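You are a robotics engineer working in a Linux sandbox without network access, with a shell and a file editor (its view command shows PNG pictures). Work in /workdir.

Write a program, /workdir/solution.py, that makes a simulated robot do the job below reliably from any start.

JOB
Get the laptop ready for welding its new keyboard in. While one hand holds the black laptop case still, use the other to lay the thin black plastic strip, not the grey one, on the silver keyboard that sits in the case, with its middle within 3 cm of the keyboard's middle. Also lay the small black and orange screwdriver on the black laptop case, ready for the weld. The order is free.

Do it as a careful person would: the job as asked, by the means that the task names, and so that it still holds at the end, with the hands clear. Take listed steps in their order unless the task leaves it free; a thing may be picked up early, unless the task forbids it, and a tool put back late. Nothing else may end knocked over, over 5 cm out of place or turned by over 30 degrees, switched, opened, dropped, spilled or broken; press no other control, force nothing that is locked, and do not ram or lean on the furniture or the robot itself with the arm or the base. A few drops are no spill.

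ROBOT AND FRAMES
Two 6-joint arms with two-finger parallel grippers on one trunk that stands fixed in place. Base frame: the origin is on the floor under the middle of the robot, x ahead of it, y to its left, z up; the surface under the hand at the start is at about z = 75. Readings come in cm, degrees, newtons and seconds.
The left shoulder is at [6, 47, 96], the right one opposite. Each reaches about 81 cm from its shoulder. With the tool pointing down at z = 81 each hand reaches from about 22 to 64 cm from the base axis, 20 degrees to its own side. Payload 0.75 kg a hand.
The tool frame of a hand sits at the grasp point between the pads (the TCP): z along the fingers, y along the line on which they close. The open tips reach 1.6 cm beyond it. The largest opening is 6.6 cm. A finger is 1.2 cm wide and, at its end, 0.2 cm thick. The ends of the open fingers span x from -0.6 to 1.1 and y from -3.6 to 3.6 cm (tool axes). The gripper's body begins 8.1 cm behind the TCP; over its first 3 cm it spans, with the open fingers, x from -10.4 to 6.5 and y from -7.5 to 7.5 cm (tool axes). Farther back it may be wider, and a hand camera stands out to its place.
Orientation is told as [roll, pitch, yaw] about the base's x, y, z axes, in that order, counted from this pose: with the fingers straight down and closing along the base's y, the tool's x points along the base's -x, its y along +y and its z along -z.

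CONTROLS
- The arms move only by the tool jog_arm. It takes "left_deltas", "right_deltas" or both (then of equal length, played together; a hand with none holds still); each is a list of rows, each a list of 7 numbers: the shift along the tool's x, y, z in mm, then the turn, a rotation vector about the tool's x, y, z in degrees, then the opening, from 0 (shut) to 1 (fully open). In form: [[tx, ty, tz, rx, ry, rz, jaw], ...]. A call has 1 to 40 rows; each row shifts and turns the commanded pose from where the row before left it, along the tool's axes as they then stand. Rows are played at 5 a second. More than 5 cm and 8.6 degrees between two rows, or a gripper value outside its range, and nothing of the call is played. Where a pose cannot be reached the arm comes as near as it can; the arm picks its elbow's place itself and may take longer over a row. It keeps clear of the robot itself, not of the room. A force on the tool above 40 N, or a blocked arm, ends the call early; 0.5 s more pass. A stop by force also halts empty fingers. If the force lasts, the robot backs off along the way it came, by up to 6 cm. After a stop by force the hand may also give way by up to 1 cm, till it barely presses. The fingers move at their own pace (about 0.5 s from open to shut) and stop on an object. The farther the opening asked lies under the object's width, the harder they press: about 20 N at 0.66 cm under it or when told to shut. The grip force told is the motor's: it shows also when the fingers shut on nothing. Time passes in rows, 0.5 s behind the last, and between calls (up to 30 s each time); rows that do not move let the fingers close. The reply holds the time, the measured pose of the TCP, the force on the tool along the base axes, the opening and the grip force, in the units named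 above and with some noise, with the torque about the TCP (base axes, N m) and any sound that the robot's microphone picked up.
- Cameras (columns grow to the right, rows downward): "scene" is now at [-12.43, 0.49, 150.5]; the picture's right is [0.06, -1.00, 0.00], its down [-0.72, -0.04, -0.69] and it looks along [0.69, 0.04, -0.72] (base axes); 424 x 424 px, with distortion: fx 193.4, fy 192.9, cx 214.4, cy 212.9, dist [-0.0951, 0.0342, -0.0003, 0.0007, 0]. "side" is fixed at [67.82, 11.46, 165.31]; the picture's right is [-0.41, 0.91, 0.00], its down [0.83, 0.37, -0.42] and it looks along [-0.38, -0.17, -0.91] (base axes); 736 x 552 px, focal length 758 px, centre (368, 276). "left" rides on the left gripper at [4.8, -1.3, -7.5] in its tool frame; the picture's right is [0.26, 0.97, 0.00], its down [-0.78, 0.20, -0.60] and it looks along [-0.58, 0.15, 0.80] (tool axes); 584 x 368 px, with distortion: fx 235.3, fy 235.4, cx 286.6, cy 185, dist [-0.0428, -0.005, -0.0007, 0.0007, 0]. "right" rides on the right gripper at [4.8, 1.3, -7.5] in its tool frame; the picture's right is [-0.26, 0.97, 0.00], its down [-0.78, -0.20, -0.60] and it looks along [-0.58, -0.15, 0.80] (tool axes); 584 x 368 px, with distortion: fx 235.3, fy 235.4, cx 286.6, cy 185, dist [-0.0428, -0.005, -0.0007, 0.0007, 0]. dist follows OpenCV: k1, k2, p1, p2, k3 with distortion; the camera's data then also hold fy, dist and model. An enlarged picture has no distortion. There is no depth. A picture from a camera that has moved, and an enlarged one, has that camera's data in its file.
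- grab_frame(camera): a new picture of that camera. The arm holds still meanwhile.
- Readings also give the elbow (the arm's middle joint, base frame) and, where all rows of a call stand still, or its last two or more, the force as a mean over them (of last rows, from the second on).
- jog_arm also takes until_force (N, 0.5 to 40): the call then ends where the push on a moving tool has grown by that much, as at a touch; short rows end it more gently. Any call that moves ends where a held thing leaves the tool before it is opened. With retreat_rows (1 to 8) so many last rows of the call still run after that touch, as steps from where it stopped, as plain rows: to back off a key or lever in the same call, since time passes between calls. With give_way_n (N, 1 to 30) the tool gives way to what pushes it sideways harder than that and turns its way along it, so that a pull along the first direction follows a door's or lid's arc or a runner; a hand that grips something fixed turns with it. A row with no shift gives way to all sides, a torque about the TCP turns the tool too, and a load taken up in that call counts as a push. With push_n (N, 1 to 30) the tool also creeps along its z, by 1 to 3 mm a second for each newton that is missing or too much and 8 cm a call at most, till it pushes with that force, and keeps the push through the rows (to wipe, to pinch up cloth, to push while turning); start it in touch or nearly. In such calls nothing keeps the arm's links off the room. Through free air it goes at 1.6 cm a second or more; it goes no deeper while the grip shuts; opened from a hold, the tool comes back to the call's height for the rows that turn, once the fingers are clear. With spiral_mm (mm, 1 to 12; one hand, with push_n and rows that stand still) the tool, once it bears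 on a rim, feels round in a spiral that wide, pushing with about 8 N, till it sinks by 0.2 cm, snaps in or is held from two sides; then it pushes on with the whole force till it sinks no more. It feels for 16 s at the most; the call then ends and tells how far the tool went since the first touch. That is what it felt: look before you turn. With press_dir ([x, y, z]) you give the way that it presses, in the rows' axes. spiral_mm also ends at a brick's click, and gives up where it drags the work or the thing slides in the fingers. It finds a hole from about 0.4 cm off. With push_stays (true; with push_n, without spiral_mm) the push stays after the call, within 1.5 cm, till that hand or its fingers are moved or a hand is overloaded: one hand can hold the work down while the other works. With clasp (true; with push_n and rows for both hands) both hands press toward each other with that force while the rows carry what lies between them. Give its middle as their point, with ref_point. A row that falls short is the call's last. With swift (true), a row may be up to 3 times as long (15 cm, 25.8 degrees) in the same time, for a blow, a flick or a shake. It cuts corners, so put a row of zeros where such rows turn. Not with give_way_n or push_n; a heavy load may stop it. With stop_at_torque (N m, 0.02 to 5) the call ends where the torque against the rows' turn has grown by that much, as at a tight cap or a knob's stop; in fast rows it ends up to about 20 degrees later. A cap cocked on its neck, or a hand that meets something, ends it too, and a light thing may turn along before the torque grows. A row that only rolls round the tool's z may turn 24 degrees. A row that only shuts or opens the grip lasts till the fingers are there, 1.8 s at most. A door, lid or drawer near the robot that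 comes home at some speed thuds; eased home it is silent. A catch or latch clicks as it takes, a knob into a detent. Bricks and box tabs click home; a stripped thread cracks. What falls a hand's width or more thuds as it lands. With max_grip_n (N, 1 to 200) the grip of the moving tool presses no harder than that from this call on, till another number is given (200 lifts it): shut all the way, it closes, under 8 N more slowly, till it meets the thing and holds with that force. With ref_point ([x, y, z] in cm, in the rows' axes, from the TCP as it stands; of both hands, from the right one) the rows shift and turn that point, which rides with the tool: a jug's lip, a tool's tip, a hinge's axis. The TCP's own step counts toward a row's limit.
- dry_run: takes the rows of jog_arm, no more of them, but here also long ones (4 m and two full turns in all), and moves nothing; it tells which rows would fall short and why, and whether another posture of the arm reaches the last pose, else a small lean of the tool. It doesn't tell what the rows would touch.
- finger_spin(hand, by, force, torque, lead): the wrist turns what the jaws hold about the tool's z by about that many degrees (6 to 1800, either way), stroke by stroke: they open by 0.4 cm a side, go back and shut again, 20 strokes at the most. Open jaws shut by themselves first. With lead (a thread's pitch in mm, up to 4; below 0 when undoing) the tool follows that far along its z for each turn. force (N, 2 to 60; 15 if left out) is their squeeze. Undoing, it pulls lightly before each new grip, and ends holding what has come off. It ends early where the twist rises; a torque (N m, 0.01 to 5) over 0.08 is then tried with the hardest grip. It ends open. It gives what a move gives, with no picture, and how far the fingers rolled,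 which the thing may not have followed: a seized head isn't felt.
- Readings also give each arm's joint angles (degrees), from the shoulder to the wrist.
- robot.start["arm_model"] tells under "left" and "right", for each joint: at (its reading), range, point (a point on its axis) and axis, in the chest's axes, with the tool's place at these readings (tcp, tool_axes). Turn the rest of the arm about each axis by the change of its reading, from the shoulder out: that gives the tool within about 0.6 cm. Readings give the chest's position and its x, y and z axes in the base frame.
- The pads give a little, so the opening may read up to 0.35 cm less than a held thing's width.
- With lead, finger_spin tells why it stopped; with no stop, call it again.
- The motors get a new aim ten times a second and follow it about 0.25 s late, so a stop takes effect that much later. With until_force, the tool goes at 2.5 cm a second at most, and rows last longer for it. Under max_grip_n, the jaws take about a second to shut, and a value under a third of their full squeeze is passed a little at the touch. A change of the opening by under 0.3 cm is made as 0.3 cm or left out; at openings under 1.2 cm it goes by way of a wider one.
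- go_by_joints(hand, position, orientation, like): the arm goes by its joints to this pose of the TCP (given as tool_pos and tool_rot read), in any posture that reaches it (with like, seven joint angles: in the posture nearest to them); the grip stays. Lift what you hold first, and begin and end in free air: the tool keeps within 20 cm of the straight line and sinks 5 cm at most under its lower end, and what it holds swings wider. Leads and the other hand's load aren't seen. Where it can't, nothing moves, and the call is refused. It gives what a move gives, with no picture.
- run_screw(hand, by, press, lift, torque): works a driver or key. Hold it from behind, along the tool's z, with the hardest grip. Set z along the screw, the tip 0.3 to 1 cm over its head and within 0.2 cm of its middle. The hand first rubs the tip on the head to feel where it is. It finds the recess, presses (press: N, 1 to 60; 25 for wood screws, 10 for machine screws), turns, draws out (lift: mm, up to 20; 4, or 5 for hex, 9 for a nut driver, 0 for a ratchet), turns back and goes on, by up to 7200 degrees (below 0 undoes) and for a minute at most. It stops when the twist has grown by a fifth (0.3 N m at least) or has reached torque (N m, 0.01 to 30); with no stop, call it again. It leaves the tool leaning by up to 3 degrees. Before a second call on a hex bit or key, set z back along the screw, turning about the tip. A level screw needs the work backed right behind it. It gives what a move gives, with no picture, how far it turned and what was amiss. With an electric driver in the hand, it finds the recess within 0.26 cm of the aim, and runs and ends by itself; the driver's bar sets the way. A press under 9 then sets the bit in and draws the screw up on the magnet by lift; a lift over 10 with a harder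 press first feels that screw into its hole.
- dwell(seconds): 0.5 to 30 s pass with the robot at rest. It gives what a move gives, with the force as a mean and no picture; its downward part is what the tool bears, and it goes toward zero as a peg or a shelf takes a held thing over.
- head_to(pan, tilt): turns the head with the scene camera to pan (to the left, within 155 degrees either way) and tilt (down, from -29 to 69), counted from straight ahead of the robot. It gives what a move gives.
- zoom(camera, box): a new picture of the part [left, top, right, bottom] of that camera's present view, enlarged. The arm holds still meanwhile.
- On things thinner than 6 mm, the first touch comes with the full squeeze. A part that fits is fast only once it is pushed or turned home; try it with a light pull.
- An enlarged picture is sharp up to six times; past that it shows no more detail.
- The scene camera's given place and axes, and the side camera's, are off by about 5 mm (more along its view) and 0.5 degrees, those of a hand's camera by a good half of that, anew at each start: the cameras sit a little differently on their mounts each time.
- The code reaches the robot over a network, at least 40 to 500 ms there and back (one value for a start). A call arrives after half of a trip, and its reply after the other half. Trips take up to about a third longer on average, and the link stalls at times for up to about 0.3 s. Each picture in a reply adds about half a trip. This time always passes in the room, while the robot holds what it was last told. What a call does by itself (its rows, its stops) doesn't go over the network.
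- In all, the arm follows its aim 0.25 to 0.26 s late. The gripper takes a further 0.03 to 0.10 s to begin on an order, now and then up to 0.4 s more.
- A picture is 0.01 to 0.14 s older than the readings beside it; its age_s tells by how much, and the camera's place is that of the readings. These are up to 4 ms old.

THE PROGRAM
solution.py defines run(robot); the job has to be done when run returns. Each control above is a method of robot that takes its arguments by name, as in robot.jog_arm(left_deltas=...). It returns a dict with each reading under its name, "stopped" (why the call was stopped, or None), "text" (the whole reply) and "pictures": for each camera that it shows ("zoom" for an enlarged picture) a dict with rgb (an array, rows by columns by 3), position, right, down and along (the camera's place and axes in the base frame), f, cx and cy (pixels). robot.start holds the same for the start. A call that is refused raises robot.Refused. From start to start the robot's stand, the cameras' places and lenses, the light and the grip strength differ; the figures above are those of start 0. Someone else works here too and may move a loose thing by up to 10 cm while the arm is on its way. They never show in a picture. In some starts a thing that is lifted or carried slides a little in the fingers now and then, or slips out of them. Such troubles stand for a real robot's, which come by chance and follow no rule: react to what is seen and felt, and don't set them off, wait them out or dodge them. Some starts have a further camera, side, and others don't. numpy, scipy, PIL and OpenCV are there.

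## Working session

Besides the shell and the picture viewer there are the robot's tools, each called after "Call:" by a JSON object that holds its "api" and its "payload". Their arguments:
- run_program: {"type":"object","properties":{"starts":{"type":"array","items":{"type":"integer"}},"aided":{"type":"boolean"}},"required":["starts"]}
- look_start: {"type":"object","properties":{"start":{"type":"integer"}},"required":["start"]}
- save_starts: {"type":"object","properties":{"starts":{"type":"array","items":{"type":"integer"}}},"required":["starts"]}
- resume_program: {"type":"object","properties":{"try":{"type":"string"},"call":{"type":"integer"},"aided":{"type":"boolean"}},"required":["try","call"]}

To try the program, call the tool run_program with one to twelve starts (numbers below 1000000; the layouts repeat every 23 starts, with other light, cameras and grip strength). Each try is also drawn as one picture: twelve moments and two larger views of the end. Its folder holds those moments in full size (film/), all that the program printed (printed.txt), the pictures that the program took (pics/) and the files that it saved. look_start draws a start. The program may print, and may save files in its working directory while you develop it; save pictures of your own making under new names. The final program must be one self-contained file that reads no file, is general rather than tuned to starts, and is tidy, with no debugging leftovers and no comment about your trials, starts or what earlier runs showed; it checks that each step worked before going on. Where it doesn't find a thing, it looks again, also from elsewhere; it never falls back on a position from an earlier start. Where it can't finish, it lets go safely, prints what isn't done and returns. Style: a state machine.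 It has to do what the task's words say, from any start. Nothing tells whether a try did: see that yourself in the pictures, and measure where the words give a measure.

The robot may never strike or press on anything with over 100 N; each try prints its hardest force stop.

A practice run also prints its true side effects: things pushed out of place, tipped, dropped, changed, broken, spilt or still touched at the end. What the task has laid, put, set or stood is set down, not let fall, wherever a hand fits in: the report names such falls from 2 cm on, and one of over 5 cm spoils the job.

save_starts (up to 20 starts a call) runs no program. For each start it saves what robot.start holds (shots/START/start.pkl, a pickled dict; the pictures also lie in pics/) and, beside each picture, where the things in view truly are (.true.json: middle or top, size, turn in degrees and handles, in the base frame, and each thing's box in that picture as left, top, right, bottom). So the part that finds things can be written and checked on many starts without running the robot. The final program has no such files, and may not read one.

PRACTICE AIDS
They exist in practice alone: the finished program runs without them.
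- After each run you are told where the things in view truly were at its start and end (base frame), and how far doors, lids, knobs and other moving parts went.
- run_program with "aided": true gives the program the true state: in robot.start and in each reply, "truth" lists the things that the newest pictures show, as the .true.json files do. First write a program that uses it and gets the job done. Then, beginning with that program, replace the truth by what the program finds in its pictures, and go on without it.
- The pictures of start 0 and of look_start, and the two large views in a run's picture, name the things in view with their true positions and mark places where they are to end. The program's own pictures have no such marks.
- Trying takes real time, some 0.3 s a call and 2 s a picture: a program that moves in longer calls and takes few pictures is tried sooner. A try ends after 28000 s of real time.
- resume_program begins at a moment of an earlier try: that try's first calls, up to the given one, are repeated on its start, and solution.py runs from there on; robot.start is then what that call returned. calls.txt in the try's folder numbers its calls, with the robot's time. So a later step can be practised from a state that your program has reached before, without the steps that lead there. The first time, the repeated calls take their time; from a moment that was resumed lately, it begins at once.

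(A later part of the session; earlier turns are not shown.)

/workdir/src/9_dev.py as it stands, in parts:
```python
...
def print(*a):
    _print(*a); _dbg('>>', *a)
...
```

```bash
cd /workdir && sed -n 520,995p solution.py
```

```text
                return
            self.move(tip, axes, step)
        if np.linalg.norm(tip - self.tip) > within + 1.0:
            raise Setback(f"the {self.side} arm does not get to its aim")

    def rise_to(self, height):
        if self.tip[2] < height - 0.5:
            self.settle(np.r_[self.tip[:2], height], self.axes, within=0.8, step=1.0)

    def ease_up(self, distance):
        """Rise by this little distance: only the shoulder turns, in small steps, until it has broken free."""
        height = self.tip[2] + distance
        step = 0.25 / self.kinematics.forward(self.joints)[2][2, 1] * np.eye(6)[1]
        for _ in range(20):
            if self.tip[2] >= height:
                return
            self.follow([self.joints, self.joints + step])
        raise Setback(f"the {self.side} hand does not rise")

    def park(self):
        self.rise_to(WORK_Z + 8.0)
        self.jaw = 1.0
        self.settle(np.array([28.0, self.outward * 33.0, WORK_Z + 19.0]), tool_axes(), within=2.5, step=3.5)

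    def set_opening(self, opening, **options):
        self.jaw = opening / FULL_OPENING
        self.play(self.still_rows(3), **options)

    def press_down(self, force, **options):
        """Creep down until the hand bears on something; it goes straight if it was last on its way down."""
        down = (tool_axes(*self.reading("tool_rot")).T @ -UP).tolist()
        for _ in range(4):
            height = self.tip[2]
            self.play(self.still_rows(int(np.ceil(36 / force))), push_n=force, press_dir=down, **options)
            if height - self.tip[2] < 0.15:
                return
        raise Setback(f"the {self.side} hand finds nothing to rest on")

    def look(self, keyboard, spread, box=None):
        """The hand camera's view, after bringing the corrections of the tool's pose up to date."""
        view = self.link.look(self.side, box)
        tcp, axes = self.reading("tool_pos"), tool_axes(*self.reading("tool_rot"))
        view.place += axes @ self.camera_shift
        view.turn_about(self.correction, tcp)
        turn = orientation_error(view, keyboard, spread)
        view.turn_about(turn, tcp)
        self.correction = turn @ self.correction
        return view

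    def calibrate_camera(self, view, scale):
        """Shift the camera on its mount, and its view with it, until things appear as they are.

        The work, now enlarged by this scale, gets its true size, and the fingertips their true place.
        """
        first_place = view.place.copy()
        view.place += view.axes[:, 2] * (1 - 1 / scale) * (WORK_Z - view.place[2]) / view.axes[2, 2]
        view.place -= self.axes @ fingertip_offset(view, self.reading("tool_pos"), self.axes, self.opening)
        self.camera_shift += self.axes.T @ (view.place - first_place)


# ---------------------------------------------------------------- the job

@dataclass(frozen=True)
class Item:
    """A thing to be laid down: how it is recognised, how it is gripped and where it belongs."""
    name: str
    pattern: Callable           # for a hand camera right above it
    least_score: float
    opening: float              # of the fingers round it
    precision: float            # with which they have to be centred on it
    widths: tuple               # the least and the most that they read when they hold it
    grip_force: float
    grip_lift: float            # of the fingertips above what it lies on, so that they pinch nothing else
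    shifts: tuple               # grip points along it, best first
    best_pitch: float
    roll_cost: float            # how badly it takes fingertips at unequal heights
    goal: float                 # from the keyboard's middle towards the palm rest
    goal_leans: tuple           # of the hand, away from the palm rest, as it sets it down; best first
    tolerance: tuple            # of its place, along and across the keyboard


STRIP = Item(name="black strip", pattern=strip_outline_pattern, least_score=0.26,
             opening=3.0, precision=0.18, widths=(1.45, 2.0), grip_force=12, grip_lift=0.0,
             shifts=(0, 2.4, -2.4, 1.2, -1.2), best_pitch=20, roll_cost=4.0,
             goal=0.0, goal_leans=(0,), tolerance=(2.3, 2.3))
SCREWDRIVER = Item(name="screwdriver", pattern=handle_pattern, least_score=0.03,
                   opening=4.6, precision=0.4, widths=(1.6, 2.9), grip_force=20, grip_lift=0.35,
                   shifts=(0, 0.8), best_pitch=5, roll_cost=2.5,
                   goal=10.0, goal_leans=(10, 16, 22), tolerance=(7.0, 3.0))
ITEMS = (STRIP, SCREWDRIVER)


@dataclass(frozen=True)
class Grip:
    """Where along a thing the fingers take it, and how the hand leans across it and along it."""
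    shift: float
    roll: float
    pitch: float
    goal_lean: float

    def pose(self, spot, lift):
        """The point between the fingertips, so high above the work, and the tool's axes."""
        lean = Rotation.from_euler("yxz", [self.pitch, self.roll, spot.yaw], degrees=True)
        return np.r_[spot.point(self.shift, 0)[:2], WORK_Z + lift], lean.as_matrix() @ TOOL_DOWN


@dataclass
class Finding:
    """An item and the keyboard, where the scene camera places them."""
    spot: Spot
    keyboard: Spot

    @property
    def on_keyboard(self):
        return self.keyboard.local(self.spot.centre)


class State(Enum):
    SURVEY = auto()
    HOLD_CASE = auto()
    APPROACH = auto()
    ALIGN = auto()
    TAKE = auto()
    CARRY = auto()
    SET_DOWN = auto()
    RECOVER = auto()
    END = auto()


class Job:
    MAX_ATTEMPTS = 10
    MAX_SETBACKS = 22
    SIGHT_LIFT, HOVER_LIFT, CLOSE_LIFT, CARRY_LIFT = 10.0, 5.0, 1.6, 2.5    # of the fingertips

    def __init__(self, robot):
        self.link = Link(robot)
        self.arms = [Arm(self.link, "left"), Arm(self.link, "right")]
        self.overview = View(robot.start["pictures"]["scene"])
        self.attempts = dict.fromkeys(ITEMS, 0)
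        self.setbacks = self.misses = 0
        self.open_items = list(ITEMS)
        self.laid = set()                   # items that a hand has set down, the strip with the case held
        self.main_view = self.finding = None
        self.backdrop = None                # an earlier main view, with the strip painted out
        self.scene_error = np.zeros(3)      # from where the scene camera sees a thing to where a hand finds it
        self.keyboard = self.item = self.spot = self.grip = self.worker = self.holder = None

    def run(self):
        steps = {State.SURVEY: self.survey, State.HOLD_CASE: self.hold_case, State.APPROACH: self.approach,
                 State.ALIGN: self.align, State.TAKE: self.take, State.CARRY: self.carry,
                 State.SET_DOWN: self.set_down, State.RECOVER: self.recover}
        state = State.SURVEY
        while state is not State.END:
            try:
                state = steps[state]()
            except Setback as setback:
                print(f"{state.name}: {setback}")
                self.setbacks += 1
                self.misses += 1
                state = State.RECOVER if self.setbacks <= self.MAX_SETBACKS + 2 else State.END
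        for item in self.open_items:
            print(f"Not done: the {item.name} is not known to be laid in its place.")
        if not self.open_items:
            print("Done: the strip lies on the keyboard and the screwdriver on the case.")

    # ---- finding things

    def scene_view(self):
        """The work area, enlarged."""
        height, width = self.overview.rgb.shape[:2]
        half = int(0.37 * self.overview.lens[0, 0])
        column, row = np.clip(self.overview.pixel(WORK_AREA), half, [width - half, height - half]).astype(int).tolist()
        return self.link.look("scene", [column - half, row - half, column + half, row + half])

    def find_keyboard(self):
        """The keyboard in a new view of the scene camera; where it is not seen, the head turns and looks again."""
        for pan in (None, 15, -15, 0):
            if pan is not None:
                self.link.act("head_to", pan=pan, tilt=50)
                self.overview, self.backdrop = self.link.look("scene"), None
            self.main_view = self.scene_view()
            keyboard = search(self.main_view, keyboard_pattern, 36, WORK_AREA, 25, np.arange(-180, 180, 5), 0.4)
            if keyboard.score > 0.25:
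                return keyboard
        raise Setback("the keyboard is not seen")

    def viewpoints(self, keyboard):
        """The scene camera's view; then, for what it misses, each hand's from above, shifted to agree with it."""
        yield self.main_view
        for arm in self.arms:
            arm.settle(WORK_AREA + [-17.0, arm.outward * 10.0, 31.0], tool_axes(0, -16, -15 * arm.outward), within=2.0)
            view = arm.look(keyboard, spread=4.5, box=ABOVE_FINGERS)
            arm.park()
            shift, _, agreement = case_shift(self.main_view, view, keyboard)
            if agreement > 0.15:
                view.place -= shift
                yield view

    def find_strip(self, view, keyboard, screwdriver):
        """Once the strip has been seen, it is told from other dark things by what has changed since."""
        if self.backdrop and view is self.main_view:
            changes = view.dark_changes(self.backdrop)
            if screwdriver:
                changes = changes.painted(screwdriver, HANDLE_SIZE[0] + 3, HANDLE_SIZE[1] + 2, 255)
            spot = search(changes, dark_bar_pattern, 15, keyboard.centre, 35, ANY_YAW, 0.15)
            if spot.score > 0.25:
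                return spot
        masked = view
        for end in (-1, 1):                 # the narrow ends of the case's frame look like the strip
            frame = Spot(keyboard.point(end * (KEYBOARD_SIZE[0] / 2 + 2.5), 0), keyboard.yaw)
            masked = masked.painted(frame, 5, 2 * KEYBOARD_SIZE[1], 0)
        spot = search(masked, black_strip_pattern, 12, keyboard.centre, MAT_REACH, ANY_YAW, 0.15)
        if spot.score < (0.35 if view is self.main_view else 0.55):     # glare misleads the hands' cameras more
            return None
        if self.backdrop:
            if match(self.backdrop, black_strip_pattern, 12, spot.centre, 2.5, ANY_YAW, 0.15).score > 0.2:
                return None                 # it lay there while the strip was elsewhere
        elif view is self.main_view:
            self.backdrop = view.painted(spot, STRIP_SIZE[0] + 1.3, STRIP_SIZE[1] + 1.2, 255)
        return spot

    def find_items(self):
        """A Finding for each item that is seen."""
        keyboard, found = self.find_keyboard(), {}
        if self.finding and level_distance(keyboard.centre, self.finding.keyboard.centre) > 1.2:
            self.backdrop = None
        for view in self.viewpoints(keyboard):
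            screwdriver = search(view, handle_pattern, 13, np.r_[WORK_AREA[:2], HANDLE_Z], 33, ANY_YAW, 0.15)
            if screwdriver.score < 0.15:
                screwdriver = None
            for item, spot in ((STRIP, self.find_strip(view, keyboard, screwdriver)), (SCREWDRIVER, screwdriver)):
                if spot:
                    found.setdefault(item, Finding(spot, keyboard))
            if len(found) == len(ITEMS):
                break
        return found

    def is_done(self, item, finding):
        """Whether the item was set down, not let fall, and is seen in its place, the screwdriver lengthwise."""
        in_place = np.linalg.norm((finding.on_keyboard - [0, item.goal]) / item.tolerance) <= 1
        lengthwise = abs(heading(finding.spot.yaw) @ heading(finding.keyboard.yaw)) > np.cos(np.radians(20))
        return item in self.laid and in_place and (lengthwise or item is STRIP)

    def sight_case(self, arm):
        """Look down on the case with a hand's camera: that shows how the hand truly stands.

        The keyboard and the item are shifted to where this hand has to look for them.
        """
        arm.jaw = STRIP.opening / FULL_OPENING
        arm.settle(self.keyboard.centre + self.SIGHT_LIFT * UP, tool_axes(0, 28, self.outward_yaw(arm)), within=2.0)
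        view = arm.look(self.keyboard, spread=4.5)
        _, scale, agreement = case_shift(self.main_view, view, self.finding.keyboard)
        if agreement < 0.15:
            raise Setback("the case is not where it was seen")
        arm.calibrate_camera(view, scale)
        shift = case_shift(self.main_view, view, self.finding.keyboard)[0]
        self.keyboard, self.spot = self.finding.keyboard.shifted(shift), self.finding.spot.shifted(shift)
        self.scene_error = shift

    # ---- planning

    def other(self, arm):
        return next(other for other in self.arms if other is not arm)

    def outward_yaw(self, arm):
        """The heading along the keyboard towards this arm's own side."""
        return self.keyboard.yaw + (0 if arm.outward * heading(self.keyboard.yaw)[1] > 0 else 180)

    def hold_pose(self, arm):
        """The hand on the palm rest, beside the screwdriver if that is there, leaning away from the other hand."""
        yaw, along = self.outward_yaw(arm), 10.0 if SCREWDRIVER in self.open_items else 13.0
        point = self.keyboard.point(0, KEYBOARD_SIZE[1] / 2 + 2.5) + along * heading(yaw)
        return point, tool_axes(0, 25, yaw - 10 * arm.outward)

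    def goal_yaw(self, arm, spot):
        """Lengthwise: with the strip the hand leans away from the holding one; the screwdriver turns the least."""
        if self.item is STRIP:
            return self.outward_yaw(arm)
        return spot.yaw + (self.keyboard.yaw - spot.yaw + 90) % 180 - 90

    def goal_pose(self, arm, spot, grip, lift):
        goal = Spot(self.keyboard.point(0, self.item.goal), self.goal_yaw(arm, spot))
        roll = grip.goal_lean * np.sign(heading(goal.yaw) @ heading(self.keyboard.yaw))
        return replace(grip, roll=roll).pose(goal, lift)

    def carry_route(self, arm, spot, grip):
        """A low way to the goal, clear of the flat lead at the keyboard's end; it turns only over the keyboard."""
        route = [self.goal_pose(arm, spot, grip, self.CARRY_LIFT)]
        along, across = self.keyboard.local(spot.centre)
        if across < -KEYBOARD_SIZE[1] / 4:
            entry = self.keyboard.point(np.clip(along, -4, 4), -KEYBOARD_SIZE[1] / 4)
            route.insert(0, grip.pose(Spot(entry, spot.yaw), self.CARRY_LIFT))
        return route

    def feasible(self, arm, spot, grip):
        """Whether the arm can take the item so and bring it to its goal, clear of a hand that holds the case."""
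        route = [grip.pose(spot, self.HOVER_LIFT), grip.pose(spot, -0.7),
                 *self.carry_route(arm, spot, grip), self.goal_pose(arm, spot, grip, 0.0)]
        if self.item is STRIP:
            holder = hand_body(*self.hold_pose(self.other(arm)))
            if any(cdist(hand_body(*pose), holder).min() < 1.5 for pose in route):
                return False
        return arm.can_follow(route)

    def plan_grip(self, arms, spots):
        """The best grip within reach, as (arm, spot, grip); after each miss another point is preferred."""
        item = self.item
        wanted_shift = item.shifts[self.misses % len(item.shifts)]

        def cost(option):
            arm, spot, grip = option
            turn = abs((self.goal_yaw(arm, spot) - spot.yaw + 180) % 360 - 180)
            body_low = 2 * max(abs(grip.pitch) - 25, 0)
            camera_low = 30 if grip.pitch < 0 else 0
            return (abs(grip.pitch - item.best_pitch) + body_low + camera_low + item.roll_cost * abs(grip.roll)
                    + 12 * abs(grip.shift - wanted_shift) + 2 * grip.goal_lean + 0.05 * turn)

        grips = [Grip(*values)
                 for values in product(item.shifts, range(-24, 25, 3), range(-30, 36, 5), item.goal_leans)]
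        for option in sorted(product(arms, spots, grips), key=cost):
            if self.feasible(*option):
                return option
        raise Setback(f"the {item.name} is out of reach")

    # ---- states

    def survey(self):
        """With the hands out of the way, see what is in place and choose what to do next."""
        for arm in self.arms:
            arm.park()
        found = self.find_items()
        self.open_items = [item for item in ITEMS if item not in found or not self.is_done(item, found[item])]
        candidates = [item for item in self.open_items if item in found and self.attempts[item] < self.MAX_ATTEMPTS]
        if not candidates or self.setbacks >= self.MAX_SETBACKS:
            return State.END
        in_the_way = SCREWDRIVER in candidates and abs(found[SCREWDRIVER].on_keyboard[1]) < KEYBOARD_SIZE[1] / 2 + 1
        self.item = SCREWDRIVER if in_the_way else candidates[0]
        self.attempts[self.item] += 1
        self.finding = found[self.item]
        self.keyboard = self.finding.keyboard.shifted(self.scene_error)
        spot = self.finding.spot.shifted(self.scene_error)
        if not self.spot or level_distance(self.spot.centre, spot.centre) > 2.0:
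            self.misses = 0
        self.worker, spot, _ = self.plan_grip(self.arms, [spot, Spot(spot.centre, spot.yaw + 180)])
        self.finding.spot.yaw = spot.yaw
        print(f"The {self.worker.side} hand goes for the {self.item.name}.")
        return State.HOLD_CASE if self.item is STRIP else State.APPROACH

    def hold_case(self):
        """Press the other hand's shut fingers on the palm rest, and leave them there."""
        self.holder = arm = self.other(self.worker)
        self.sight_case(arm)
        point, axes = self.hold_pose(arm)
        if not arm.can_follow([(point, axes)]):
            raise Setback("the palm rest is out of reach")
        arm.jaw = 0.0
        arm.settle(point + 8.0 * UP, axes, within=1.0)
        arm.move(point + 1.8 * UP, axes, step=1.5)
        arm.press_down(5, push_stays=True)
        if not arm.pressing or abs(arm.tip[2] - WORK_Z) > 1.2 or level_distance(arm.tip, point) > 1.5:
            raise Setback("the holding hand does not rest on the case")
        shift, _, agreement = case_shift(self.main_view, self.scene_view(), self.finding.keyboard)
        if agreement < 0.4 or np.linalg.norm(shift) > 1.0:
            raise Setback("the case has moved")
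        return State.APPROACH

    def approach(self):
        self.sight_case(self.worker)
        self.worker.jaw = self.item.opening / FULL_OPENING
        return State.ALIGN

    def find_below_hand(self, reach, turn):
        """Find the item anew, within so many cm and degrees of where it is thought to lie."""
        view = self.worker.look(self.keyboard, spread=1.0)
        yaws = self.spot.yaw + np.arange(-turn, turn + 1, 3)
        self.spot = search(view, self.item.pattern, 13, self.spot.centre, reach, yaws, 0.06)
        if self.spot.score < self.item.least_score:
            raise Setback(f"the {self.item.name} is not where it was seen")

    def align(self):
        """Bring the open fingers down over the item, looking anew at each step."""
        arm, item = self.worker, self.item
        self.grip = self.plan_grip([arm], [self.spot])[2]
        arm.settle(*self.grip.pose(self.spot, self.HOVER_LIFT), within=0.8)
        self.find_below_hand(reach=2.5, turn=18)
        if not self.feasible(arm, self.spot, self.grip):
            self.grip = self.plan_grip([arm], [self.spot])[2]
        for _ in range(7):
            tip, axes = self.grip.pose(self.spot, self.CLOSE_LIFT)
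            along, across = self.spot.local(arm.tip) - self.spot.local(tip)
            if arm.tip[2] > tip[2] + 1.5:
                arm.move(tip, axes, step=0.8)
            elif max(abs(along), abs(across)) > 1.2:
                arm.settle(*self.grip.pose(self.spot, self.HOVER_LIFT), within=0.8)
            elif abs(across) > item.precision or abs(turn_of(axes @ arm.axes.T)[2]) > 3:
                arm.nudge(-across * heading(self.spot.yaw + 90), axes)
            else:
                return State.TAKE
            self.find_below_hand(reach=1.5, turn=6)
        raise Setback(f"the fingers do not come to rest over the {item.name}")

    def take(self):
        """Lower the fingertips to what the item lies on, grip it and lift it.

        The hand gives way as it shuts, so that a finger caught on a ridge of the mat does no harm.
        """
        arm, item = self.worker, self.item
        self.laid.discard(item)
        arm.press_down(2)
        arm.ease_up(item.grip_lift - item.opening / 2 * abs(arm.axes[2, 1]))
        arm.set_opening(0.0, max_grip_n=item.grip_force, give_way_n=1)
        if not self.holds_item() and (self.misses + 1) % len(item.shifts):
            print(f"The fingers missed the {item.name} and try another point.")
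            self.misses += 1
            arm.set_opening(item.opening, give_way_n=1)
            arm.rise_to(WORK_Z + self.HOVER_LIFT)
            return State.ALIGN
        self.check_grip()
        arm.rise_to(WORK_Z + self.CARRY_LIFT)
        self.check_grip()
        return State.CARRY

    def holds_item(self):
        least, most = self.item.widths
        return least < self.worker.opening < most

    def check_grip(self):
        if not self.holds_item():
            raise Setback(f"the fingers, {self.worker.opening:.2f} cm apart, do not hold the {self.item.name}")

    def carry(self):
        for pose in self.carry_route(self.worker, self.spot, self.grip):
            self.worker.settle(*pose, within=0.8, step=1.5)
            self.check_grip()
        return State.SET_DOWN

    def set_down(self):
        """With the case still held, lower the item until it or the fingers touch, let go and withdraw."""
        if self.holder and not self.holder.pressing:
            self.holder.press_down(5, push_stays=True)
        self.worker.move(*self.goal_pose(self.worker, self.spot, self.grip, 1.0), step=0.5)
        self.let_go()
        self.withdraw()
        return State.SURVEY

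    def let_go(self):
        """Open the working hand, after lowering it to a touch if it holds anything."""
        if self.worker.opening > 0.15:
            self.worker.press_down(2)
        if self.holds_item() and (self.item is not STRIP or self.holder.pressing):
            self.laid.add(self.item)
        self.worker.set_opening(self.item.opening)

    def withdraw(self):
        for arm in filter(None, (self.worker, self.holder)):
            arm.park()
        self.worker = self.holder = None

    def recover(self):
        """Set down whatever the fingers hold, where they are, and withdraw."""
        try:
            if self.worker and self.worker.jaw == 0.0:
                self.let_go()
            self.withdraw()
        except Setback:
            if self.holder:
                self.holder.rise_to(WORK_Z + 5.0)       # a blocked holding hand stops the other one too
            raise
        return State.SURVEY


def run(robot):
    Job(robot).run()
```

```bash
cd /workdir && python - <<'E'
import ast,re,collections
src=open('solution.py').read()
t=ast.parse(src)
names=collections.Counter(re.findall(r'[A-Za-z_][A-Za-z_0-9]*',src))
defs=set()
for n in ast.walk(t):
    if isinstance(n,(ast.FunctionDef,ast.ClassDef)): defs.add(n.name)
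    elif isinstance(n,ast.Name) and isinstance(n.ctx,ast.Store): defs.add(n.id)
    elif isinstance(n,ast.Attribute) and isinstance(n.ctx,ast.Store): defs.add(n.attr)
    elif isinstance(n,ast.arg): defs.add(n.arg)
    elif isinstance(n,(ast.Import,ast.ImportFrom)):
        for a in n.names: defs.add(a.asname or a.name)
print('used once:',[d for d in defs if names[d]<2])
print('long:',[i+1 for i,l in enumerate(src.split('\n')) if len(l)>120])
print('io:',re.findall(r'\bopen\(|pickle|imwrite|imread|truth|np\.save|np\.load',src))
E
cmp final.py solution.py && echo same
```

```text
used once: []
long: []
io: []
same
```

Call:
{"api": "run_program", "payload": {"starts": [140,141,142,143,144,145,146,147,148,149,150,151], "aided": false}}

```text
start 140: the program ran to its end; ended at 127 s after 58 calls; force stops 0; side effects: none; picture: runs/029_start140/film.png
truly, at the start (base frame, cm): black plastic strip middle [47.2, 6.9, 75.7], turned -106.0 degrees; laptop top case middle [32.1, 4.0, 75.6], turned -90.0 degrees; new laptop keyboard middle [35.2, 4.3, 75.6], turned -90.0 degrees; small screwdriver middle [56.1, -9.5, 76.7], turned 84.0 degrees; keyboard flat lead middle [31.7, -10.3, 77.8], turned to -0.1 degrees (shut -25.0, open 150.0); keyboard flat lead end middle [37.0, -8.5, 78.3], turned to -0.0 degrees (shut -25.0, open 150.0); pliers middle [29.9, -22.2, 75.8], turned -178.0 degrees; green soldering iron middle [31.1, 30.0, 76.3], turned -72.0 degrees; steel bracket middle [43.5, 29.2, 75.1], turned -90.0 degrees; first parts box lid middle [53.0, 21.1, 75.9], turned to -0.0 degrees (shut 0.0, open 186.0); second parts box lid middle [53.0, 16.6, 75.9], turned to -0.0 degrees (shut 0.0, open 186.0); steel pry tool middle [45.4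, 0.6, 75.4], turned -92.0 degrees; silicone repair mat middle [40.7, 3.3, 75.4], turned -90.0 degrees; tweezers arm middle [52.0, -4.6, 76.1], turned to -0.0 degrees (shut 0.0, open 3.0); steel tweezers middle [52.0, -5.1, 75.6], turned -94.0 degrees; grey plastic strip middle [53.2, 5.9, 75.6], turned -97.0 degrees
truly, at the end (base frame, cm): black plastic strip middle [34.9, 4.6, 75.9], turned -89.0 degrees; laptop top case middle [32.1, 4.1, 75.6], turned -90.0 degrees; new laptop keyboard middle [35.2, 4.4, 75.6], turned -90.0 degrees; small screwdriver middle [24.8, 8.9, 76.4], turned 93.0 degrees; green soldering iron middle [31.1, 30.0, 76.3], turned -72.0 degrees; pliers middle [29.9, -22.2, 75.8], turned -178.0 degrees; steel bracket middle [43.5, 29.2, 75.1], turned -90.0 degrees; old laptop keyboard middle [46.0, -33.1, 75.3], turned 2.0 degrees; tip thermometer middle [41.0, -48.0, 76.6], turned -90.0 degrees; keyboard flat lead middle [31.9, -10.3, 77.6], turned to -3.2 degrees (shut -25.0, open 150.0); small wooden brush middle [51.0, -33.0, 75.9], turned -165.0 degrees; keyboard flat lead end middle [37.1, -8.5, 77.8], turned to -0.8 degrees (shut -25.0, open 150.0); big flat screwdriver middle [26.7, -61.4, 76.2], turned -90.0 degrees; first parts box lid middle [53.1, 21.2, 75.9], turned to -0.0 degrees (shut 0.0, open 186.0); sponge middle [55.0, -46.0, 76.6]; second parts box lid middle [53.1, 16.6, 75.9], turned to -0.0 degrees (shut 0.0, open 186.0)
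truly, parts that move: keyboard flat lead turns from -25 (shut) to 150 (open) degrees: -0.1 at the start, -3.2 to -0.1 on the way, -3.2 at the end; keyboard flat lead end turns from -25 (shut) to 150 (open) degrees: -0 at the start, -0.8 to -0 on the way, -0.8 at the end; first parts box lid turns from 0 (shut) to 186 (open) degrees: -0 at the start, -0 to -0 on the way, -0 at the end; second parts box lid turns from 0 (shut) to 186 (open) degrees: -0 at the start, -0 to -0 on the way, -0 at the end; tweezers arm turns from 0 (shut) to 3 (open) degrees: -0 at the start, -0 to -0 on the way, -0 at the end; thermometer switch turns from -12 (shut) to 12 (open) degrees: -12 at the start, -12 to -12 on the way, -12 at the end; third parts box lid turns from 0 (shut) to 186 (open) degrees: 185.6 at the start, 185.6 to 185.8 on the way, 185.8 at the end
The left hand goes for the black strip.
The right hand goes for the screwdriver.
Done: the strip lies on the keyboard and the screwdriver on the case.

start 141: the program ran to its end; ended at 178 s after 79 calls; force stops 0; side effects: none; picture: runs/029_start141/film.png
truly, at the start (base frame, cm): black plastic strip middle [52.2, 6.8, 75.7], turned -106.0 degrees; laptop top case middle [37.1, 4.0, 75.6], turned -90.0 degrees; new laptop keyboard middle [40.2, 4.3, 75.6], turned -90.0 degrees; small screwdriver middle [61.1, -9.5, 76.7], turned 84.0 degrees; green soldering iron middle [36.1, 30.0, 76.3], turned -72.0 degrees; keyboard flat lead middle [36.7, -10.4, 77.8], turned to -0.1 degrees (shut -25.0, open 150.0); silicone repair mat middle [45.7, 3.3, 75.4], turned -90.0 degrees; keyboard flat lead end middle [42.0, -8.6, 78.3], turned to -0.0 degrees (shut -25.0, open 150.0); steel bracket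 middle [48.5, 29.2, 75.1], turned -90.0 degrees; second parts box lid middle [58.0, 16.6, 75.9], turned to -0.0 degrees (shut 0.0, open 186.0); steel pry tool middle [50.4, 0.6, 75.4], turned -92.0 degrees; pliers middle [34.9, -22.2, 75.8], turned -178.0 degrees; first parts box lid middle [58.0, 21.1, 75.9], turned to -0.0 degrees (shut 0.0, open 186.0); grey plastic strip middle [58.2, 5.8, 75.6], turned -97.0 degrees; third parts box lid middle [65.0, 12.5, 75.5], turned to 185.6 degrees (shut 0.0, open 186.0); tweezers arm middle [57.0, -4.6, 76.1], turned to -0.0 degrees (shut 0.0, open 3.0)
truly, at the end (base frame, cm): black plastic strip middle [40.6, 3.8, 75.9], turned -90.0 degrees; laptop top case middle [37.2, 4.2, 75.6], turned -90.0 degrees; new laptop keyboard middle [40.4, 4.5, 75.6], turned -90.0 degrees; small screwdriver middle [30.7, 8.8, 76.5], turned 89.0 degrees; green soldering iron middle [36.1, 30.0, 76.3], turned -72.0 degrees; pliers middle [34.9, -22.2, 75.8], turned -178.0 degrees; thermometer switch middle [41.2, -50.3, 78.1], turned to -12.0 degrees (shut -12.0, open 12.0); steel bracket middle [48.5, 29.2, 75.1], turned -90.0 degrees; tip thermometer middle [46.0, -48.0, 76.6], turned -90.0 degrees; old laptop keyboard middle [51.0, -33.1, 75.3], turned 2.0 degrees; keyboard flat lead middle [37.1, -10.2, 77.6], turned to -4.7 degrees (shut -25.0, open 150.0); big flat screwdriver middle [31.7, -61.4, 76.2], turned -90.0 degrees; small wooden brush middle [56.0, -33.0, 75.9], turned -165.0 degrees; keyboard flat lead end middle [42.3, -8.4, 77.6], turned to -1.2 degrees (shut -25.0, open 150.0); first parts box lid middle [58.2, 21.2, 75.9], turned to -0.0 degrees (shut 0.0, open 186.0); sponge middle [60.0, -46.0, 76.6]
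truly, parts that move: keyboard flat lead turns from -25 (shut) to 150 (open) degrees: -0.1 at the start, -4.7 to -0.1 on the way, -4.7 at the end; keyboard flat lead end turns from -25 (shut) to 150 (open) degrees: -0 at the start, -1.2 to -0 on the way, -1.2 at the end; second parts box lid turns from 0 (shut) to 186 (open) degrees: -0 at the start, -0 to -0 on the way, -0 at the end; first parts box lid turns from 0 (shut) to 186 (open) degrees: -0 at the start, -0 to -0 on the way, -0 at the end; third parts box lid turns from 0 (shut) to 186 (open) degrees: 185.6 at the start, 185.6 to 185.8 on the way, 185.8 at the end; tweezers arm turns from 0 (shut) to 3 (open) degrees: -0 at the start, -0 to -0 on the way, -0 at the end; thermometer switch turns from -12 (shut) to 12 (open) degrees: -12 at the start, -12 to -12 on the way, -12 at the end
The left hand goes for the black strip.
CARRY: jog_arm was stopped: stopped in row 4 (left hand): the held thing left the tool; the commanded pose is now the measured one
The left hand goes for the black strip.
The right hand goes for the screwdriver.
Done: the strip lies on the keyboard and the screwdriver on the case.

start 142: the program ran to its end; ended at 125 s after 62 calls; force stops 0; side effects: none; picture: runs/029_start142/film.png
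truly, at the start (base frame, cm): black plastic strip middle [47.2, 11.9, 75.7], turned -106.0 degrees; laptop top case middle [32.1, 9.0, 75.6], turned -90.0 degrees; new laptop keyboard middle [35.2, 9.3, 75.6], turned -90.0 degrees; small screwdriver middle [56.1, -4.5, 76.7], turned 84.0 degrees; keyboard flat lead middle [31.7, -5.3, 77.8], turned to -0.1 degrees (shut -25.0, open 150.0); keyboard flat lead end middle [37.0, -3.5, 78.3], turned to -0.0 degrees (shut -25.0, open 150.0); steel bracket middle [43.5, 34.2, 75.1], turned -90.0 degrees; green soldering iron middle [31.1, 35.0, 76.3], turned -72.0 degrees; pliers middle [29.9, -17.2, 75.8], turned -178.0 degrees; first parts box lid middle [53.0, 26.1, 75.9], turned to -0.0 degrees (shut 0.0, open 186.0); second parts box lid middle [53.0, 21.6, 75.9], turned to -0.0 degrees (shut 0.0, open 186.0); silicone repair mat middle [40.7, 8.3, 75.4], turned -90.0 degrees; grey plastic strip middle [53.2, 10.9, 75.6], turned -97.0 degrees; soldering iron stand middle [58.0, 36.1, 79.7], turned -117.0 degrees; steel pry tool middle [45.4, 5.6, 75.4], turned -92.0 degrees; third parts box lid middle [60.0, 17.5, 75.5], turned to 185.6 degrees (shut 0.0, open 186.0)
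truly, at the end (base frame, cm): black plastic strip middle [34.8, 9.2, 75.9], turned -91.0 degrees; laptop top case middle [32.1, 9.2, 75.6], turned -90.0 degrees; new laptop keyboard middle [35.2, 9.5, 75.6], turned -90.0 degrees; small screwdriver middle [24.1, 13.2, 76.5], turned 94.0 degrees; green soldering iron middle [31.1, 35.0, 76.3], turned -72.0 degrees; thermometer switch middle [36.2, -45.3, 78.1], turned to -12.0 degrees (shut -12.0, open 12.0); tip thermometer middle [41.0, -43.0, 76.6], turned -90.0 degrees; steel bracket middle [43.5, 34.2, 75.1], turned -90.0 degrees; pliers middle [29.9, -17.2, 75.8], turned -178.0 degrees; old laptop keyboard middle [46.0, -28.1, 75.3], turned 2.0 degrees; big flat screwdriver middle [26.7, -56.4, 76.2], turned -90.0 degrees; small wooden brush middle [51.0, -28.0, 75.9], turned -165.0 degrees; first parts box lid middle [53.1, 26.2, 75.9], turned to -0.0 degrees (shut 0.0, open 186.0); sponge middle [55.0, -41.0, 76.6]; keyboard flat lead middle [31.9, -5.2, 77.6], turned to -3.2 degrees (shut -25.0, open 150.0); second parts box lid middle [53.1, 21.7, 75.9], turned to -0.0 degrees (shut 0.0, open 186.0)
truly, parts that move: keyboard flat lead turns from -25 (shut) to 150 (open) degrees: -0.1 at the start, -3.2 to -0.1 on the way, -3.2 at the end; keyboard flat lead end turns from -25 (shut) to 150 (open) degrees: -0 at the start, -0.8 to -0 on the way, -0.8 at the end; first parts box lid turns from 0 (shut) to 186 (open) degrees: -0 at the start, -0 to -0 on the way, -0 at the end; second parts box lid turns from 0 (shut) to 186 (open) degrees: -0 at the start, -0 to -0 on the way, -0 at the end; third parts box lid turns from 0 (shut) to 186 (open) degrees: 185.6 at the start, 185.6 to 185.8 on the way, 185.8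 at the end; tweezers arm turns from 0 (shut) to 3 (open) degrees: -0 at the start, -0 to -0 on the way, -0 at the end; thermometer switch turns from -12 (shut) to 12 (open) degrees: -12 at the start, -12 to -12 on the way, -12 at the end
The left hand goes for the black strip.
The right hand goes for the screwdriver.
Done: the strip lies on the keyboard and the screwdriver on the case.

start 143: the program ran to its end; ended at 177 s after 85 calls; force stops 0; side effects: none; picture: runs/029_start143/film.png
truly, at the start (base frame, cm): black plastic strip middle [47.2, 6.9, 75.7], turned -106.0 degrees; laptop top case middle [32.1, 4.0, 75.6], turned -90.0 degrees; new laptop keyboard middle [35.2, 4.3, 75.6], turned -90.0 degrees; small screwdriver middle [56.1, -9.5, 76.7], turned 84.0 degrees; keyboard flat lead end middle [37.0, -8.5, 78.3], turned to -0.0 degrees (shut -25.0, open 150.0); keyboard flat lead middle [31.7, -10.3, 77.8], turned to -0.1 degrees (shut -25.0, open 150.0); pliers middle [29.9, -22.2, 75.8], turned -178.0 degrees; green soldering iron middle [31.1, 30.0, 76.3], turned -72.0 degrees; tweezers arm middle [52.0, -4.6, 76.1], turned to -0.0 degrees (shut 0.0, open 3.0); steel bracket middle [43.5, 29.2, 75.1], turned -90.0 degrees; steel tweezers middle [52.0, -5.1, 75.6], turned -94.0 degrees; steel pry tool middle [45.4, 0.6, 75.4], turned -92.0 degrees; second parts box lid middle [53.0, 16.6, 75.9], turned to -0.0 degrees (shut 0.0, open 186.0); first parts box lid middle [53.0, 21.1, 75.9], turned to -0.0 degrees (shut 0.0, open 186.0); silicone repair mat middle [40.7, 3.3, 75.4], turned -90.0 degrees; old laptop keyboard middle [46.0, -33.1, 75.3], turned 2.0 degrees
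truly, at the end (base frame, cm): black plastic strip middle [34.9, 4.2, 75.9], turned -90.0 degrees; laptop top case middle [32.2, 4.3, 75.6], turned -90.0 degrees; new laptop keyboard middle [35.3, 4.6, 75.6], turned -90.0 degrees; small screwdriver middle [25.1, 9.6, 76.4], turned 90.0 degrees; green soldering iron middle [31.1, 30.0, 76.3], turned -72.0 degrees; pliers middle [29.9, -22.2, 75.8], turned -178.0 degrees; steel bracket middle [43.5, 29.2, 75.1], turned -90.0 degrees; thermometer switch middle [36.2, -50.3, 78.1], turned to -12.0 degrees (shut -12.0, open 12.0); old laptop keyboard middle [46.0, -33.1, 75.3], turned 2.0 degrees; tip thermometer middle [41.0, -48.0, 76.6], turned -90.0 degrees; keyboard flat lead middle [32.1, -10.1, 77.6], turned to -4.5 degrees (shut -25.0, open 150.0); small wooden brush middle [51.0, -33.0, 75.9], turned -165.0 degrees; keyboard flat lead end middle [37.3, -8.3, 77.6], turned to -1.1 degrees (shut -25.0, open 150.0); big flat screwdriver middle [26.7, -61.4, 76.2], turned -90.0 degrees; first parts box lid middle [53.1, 21.2, 75.9], turned to -0.0 degrees (shut 0.0, open 186.0); second parts box lid middle [53.1, 16.7, 75.9], turned to -0.0 degrees (shut 0.0, open 186.0)
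truly, parts that move: keyboard flat lead end turns from -25 (shut) to 150 (open) degrees: -0 at the start, -1.1 to -0 on the way, -1.1 at the end; keyboard flat lead turns from -25 (shut) to 150 (open) degrees: -0.1 at the start, -4.5 to -0.1 on the way, -4.5 at the end; tweezers arm turns from 0 (shut) to 3 (open) degrees: -0 at the start, -0 to -0 on the way, -0 at the end; second parts box lid turns from 0 (shut) to 186 (open) degrees: -0 at the start, -0 to -0 on the way, -0 at the end; first parts box lid turns from 0 (shut) to 186 (open) degrees: -0 at the start, -0 to -0 on the way, -0 at the end; thermometer switch turns from -12 (shut) to 12 (open) degrees: -12 at the start, -12 to -12 on the way, -12 at the end; third parts box lid turns from 0 (shut) to 186 (open) degrees: 185.6 at the start, 185.6 to 185.8 on the way, 185.8 at the end
The left hand goes for the black strip.
CARRY: jog_arm was stopped: stopped in row 4 (left hand): the held thing left the tool; the commanded pose is now the measured one
The left hand goes for the black strip.
The right hand goes for the screwdriver.
Done: the strip lies on the keyboard and the screwdriver on the case.

start 144: the program ran to its end; ended at 128 s after 55 calls; force stops 0; side effects: none; picture: runs/029_start144/film.png
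truly, at the start (base frame, cm): black plastic strip middle [52.2, 6.8, 75.7], turned -106.0 degrees; laptop top case middle [37.1, 4.0, 75.6], turned -90.0 degrees; new laptop keyboard middle [40.2, 4.3, 75.6], turned -90.0 degrees; small screwdriver middle [61.1, -9.5, 76.7], turned 84.0 degrees; keyboard flat lead middle [36.7, -10.4, 77.8], turned to -0.1 degrees (shut -25.0, open 150.0); keyboard flat lead end middle [42.0, -8.6, 78.3], turned to -0.0 degrees (shut -25.0, open 150.0); pliers middle [34.9, -22.2, 75.8], turned -178.0 degrees; green soldering iron middle [36.1, 30.0, 76.3], turned -72.0 degrees; silicone repair mat middle [45.7, 3.3, 75.4], turned -90.0 degrees; steel bracket middle [48.5, 29.2, 75.1], turned -90.0 degrees; steel pry tool middle [50.4, 0.6, 75.4], turned -92.0 degrees; second parts box lid middle [58.0, 16.6, 75.9], turned to -0.0 degrees (shut 0.0, open 186.0); tweezers arm middle [57.0, -4.6, 76.1], turned to -0.0 degrees (shut 0.0, open 3.0); first parts box lid middle [58.0, 21.1, 75.9], turned to -0.0 degrees (shut 0.0, open 186.0); steel tweezers middle [57.0, -5.1, 75.6], turned -94.0 degrees; grey plastic strip middle [58.2, 5.8, 75.6], turned -97.0 degrees
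truly, at the end (base frame, cm): black plastic strip middle [39.9, 4.5, 75.9], turned -90.0 degrees; laptop top case middle [37.1, 4.1, 75.6], turned -90.0 degrees; new laptop keyboard middle [40.2, 4.4, 75.6], turned -90.0 degrees; small screwdriver middle [30.2, 8.1, 76.5], turned 97.0 degrees; green soldering iron middle [36.1, 30.0, 76.3], turned -72.0 degrees; pliers middle [34.9, -22.2, 75.8], turned -178.0 degrees; steel bracket middle [48.5, 29.2, 75.1], turned -90.0 degrees; tip thermometer middle [46.0, -48.0, 76.6], turned -90.0 degrees; keyboard flat lead middle [36.9, -10.3, 77.6], turned to -3.2 degrees (shut -25.0, open 150.0); old laptop keyboard middle [51.0, -33.1, 75.3], turned 2.0 degrees; big flat screwdriver middle [31.7, -61.4, 76.2], turned -90.0 degrees; keyboard flat lead end middle [42.2, -8.5, 77.8], turned to -0.8 degrees (shut -25.0, open 150.0); small wooden brush middle [56.0, -33.0, 75.9], turned -165.0 degrees; first parts box lid middle [58.1, 21.1, 75.9], turned to -0.0 degrees (shut 0.0, open 186.0); sponge middle [60.0, -46.0, 76.6]; second parts box lid middle [58.1, 16.6, 75.9], turned to -0.0 degrees (shut 0.0, open 186.0)
truly, parts that move: keyboard flat lead turns from -25 (shut) to 150 (open) degrees: -0.1 at the start, -3.2 to -0.1 on the way, -3.2 at the end; keyboard flat lead end turns from -25 (shut) to 150 (open) degrees: -0 at the start, -0.8 to -0 on the way, -0.8 at the end; second parts box lid turns from 0 (shut) to 186 (open) degrees: -0 at the start, -0 to -0 on the way, -0 at the end; tweezers arm turns from 0 (shut) to 3 (open) degrees: -0 at the start, -0 to -0 on the way, -0 at the end; first parts box lid turns from 0 (shut) to 186 (open) degrees: -0 at the start, -0 to -0 on the way, -0 at the end; thermometer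 switch turns from -12 (shut) to 12 (open) degrees: -12 at the start, -12 to -12 on the way, -12 at the end; third parts box lid turns from 0 (shut) to 186 (open) degrees: 185.6 at the start, 185.6 to 185.8 on the way, 185.8 at the end
The left hand goes for the black strip.
The right hand goes for the screwdriver.
Done: the strip lies on the keyboard and the screwdriver on the case.

start 145: the program ran to its end; ended at 129 s after 54 calls; force stops 0; side effects: none; picture: runs/029_start145/film.png
truly, at the start (base frame, cm): black plastic strip middle [47.2, 11.9, 75.7], turned -106.0 degrees; laptop top case middle [32.1, 9.0, 75.6], turned -90.0 degrees; new laptop keyboard middle [35.2, 9.3, 75.6], turned -90.0 degrees; small screwdriver middle [56.1, -4.5, 76.7], turned 84.0 degrees; steel bracket middle [43.5, 34.2, 75.1], turned -90.0 degrees; keyboard flat lead middle [31.7, -5.3, 77.8], turned to -0.1 degrees (shut -25.0, open 150.0); green soldering iron middle [31.1, 35.0, 76.3], turned -72.0 degrees; keyboard flat lead end middle [37.0, -3.5, 78.3], turned to -0.0 degrees (shut -25.0, open 150.0); first parts box lid middle [53.0, 26.1, 75.9], turned to -0.0 degrees (shut 0.0, open 186.0); second parts box lid middle [53.0, 21.6, 75.9], turned to -0.0 degrees (shut 0.0, open 186.0); pliers middle [29.9, -17.2, 75.8], turned -178.0 degrees; soldering iron stand middle [58.0, 36.1, 79.7], turned -117.0 degrees; silicone repair mat middle [40.7, 8.3, 75.4], turned -90.0 degrees; grey plastic strip middle [53.2, 10.9, 75.6], turned -97.0 degrees; third parts box lid middle [60.0, 17.5, 75.5], turned to 185.6 degrees (shut 0.0, open 186.0); steel pry tool middle [45.4, 5.6, 75.4], turned -92.0 degrees
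truly, at the end (base frame, cm): black plastic strip middle [35.0, 10.0, 75.9], turned -90.0 degrees; laptop top case middle [32.1, 9.2, 75.6], turned -90.0 degrees; new laptop keyboard middle [35.2, 9.5, 75.6], turned -90.0 degrees; small screwdriver middle [25.1, 14.2, 76.4], turned 90.0 degrees; green soldering iron middle [31.1, 35.0, 76.3], turned -72.0 degrees; tip thermometer middle [41.0, -43.0, 76.6], turned -90.0 degrees; pliers middle [29.9, -17.2, 75.8], turned -178.0 degrees; steel bracket middle [43.5, 34.2, 75.1], turned -90.0 degrees; old laptop keyboard middle [46.0, -28.1, 75.3], turned 2.0 degrees; big flat screwdriver middle [26.7, -56.4, 76.2], turned -90.0 degrees; small wooden brush middle [51.0, -28.0, 75.9], turned -165.0 degrees; first parts box lid middle [53.1, 26.2, 75.9], turned to -0.0 degrees (shut 0.0, open 186.0); keyboard flat lead middle [31.9, -5.2, 77.6], turned to -3.2 degrees (shut -25.0, open 150.0); sponge middle [55.0, -41.0, 76.6]; second parts box lid middle [53.1, 21.7, 75.9], turned to -0.0 degrees (shut 0.0, open 186.0); silicone repair mat middle [40.8, 8.3, 75.4], turned -90.0 degrees
truly, parts that move: keyboard flat lead turns from -25 (shut) to 150 (open) degrees: -0.1 at the start, -3.2 to -0.1 on the way, -3.2 at the end; keyboard flat lead end turns from -25 (shut) to 150 (open) degrees: -0 at the start, -0.8 to -0 on the way, -0.8 at the end; first parts box lid turns from 0 (shut) to 186 (open) degrees: -0 at the start, -0 to -0 on the way, -0 at the end; second parts box lid turns from 0 (shut) to 186 (open) degrees: -0 at the start, -0 to -0 on the way, -0 at the end; third parts box lid turns from 0 (shut) to 186 (open) degrees: 185.6 at the start, 185.6 to 185.8 on the way, 185.8 at the end; tweezers arm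 turns from 0 (shut) to 3 (open) degrees: -0 at the start, -0 to -0 on the way, -0 at the end; thermometer switch turns from -12 (shut) to 12 (open) degrees: -12 at the start, -12 to -12 on the way, -12 at the end
The left hand goes for the black strip.
The right hand goes for the screwdriver.
Done: the strip lies on the keyboard and the screwdriver on the case.

start 146: the program ran to its end; ended at 120 s after 57 calls; force stops 0; side effects: none; picture: runs/029_start146/film.png
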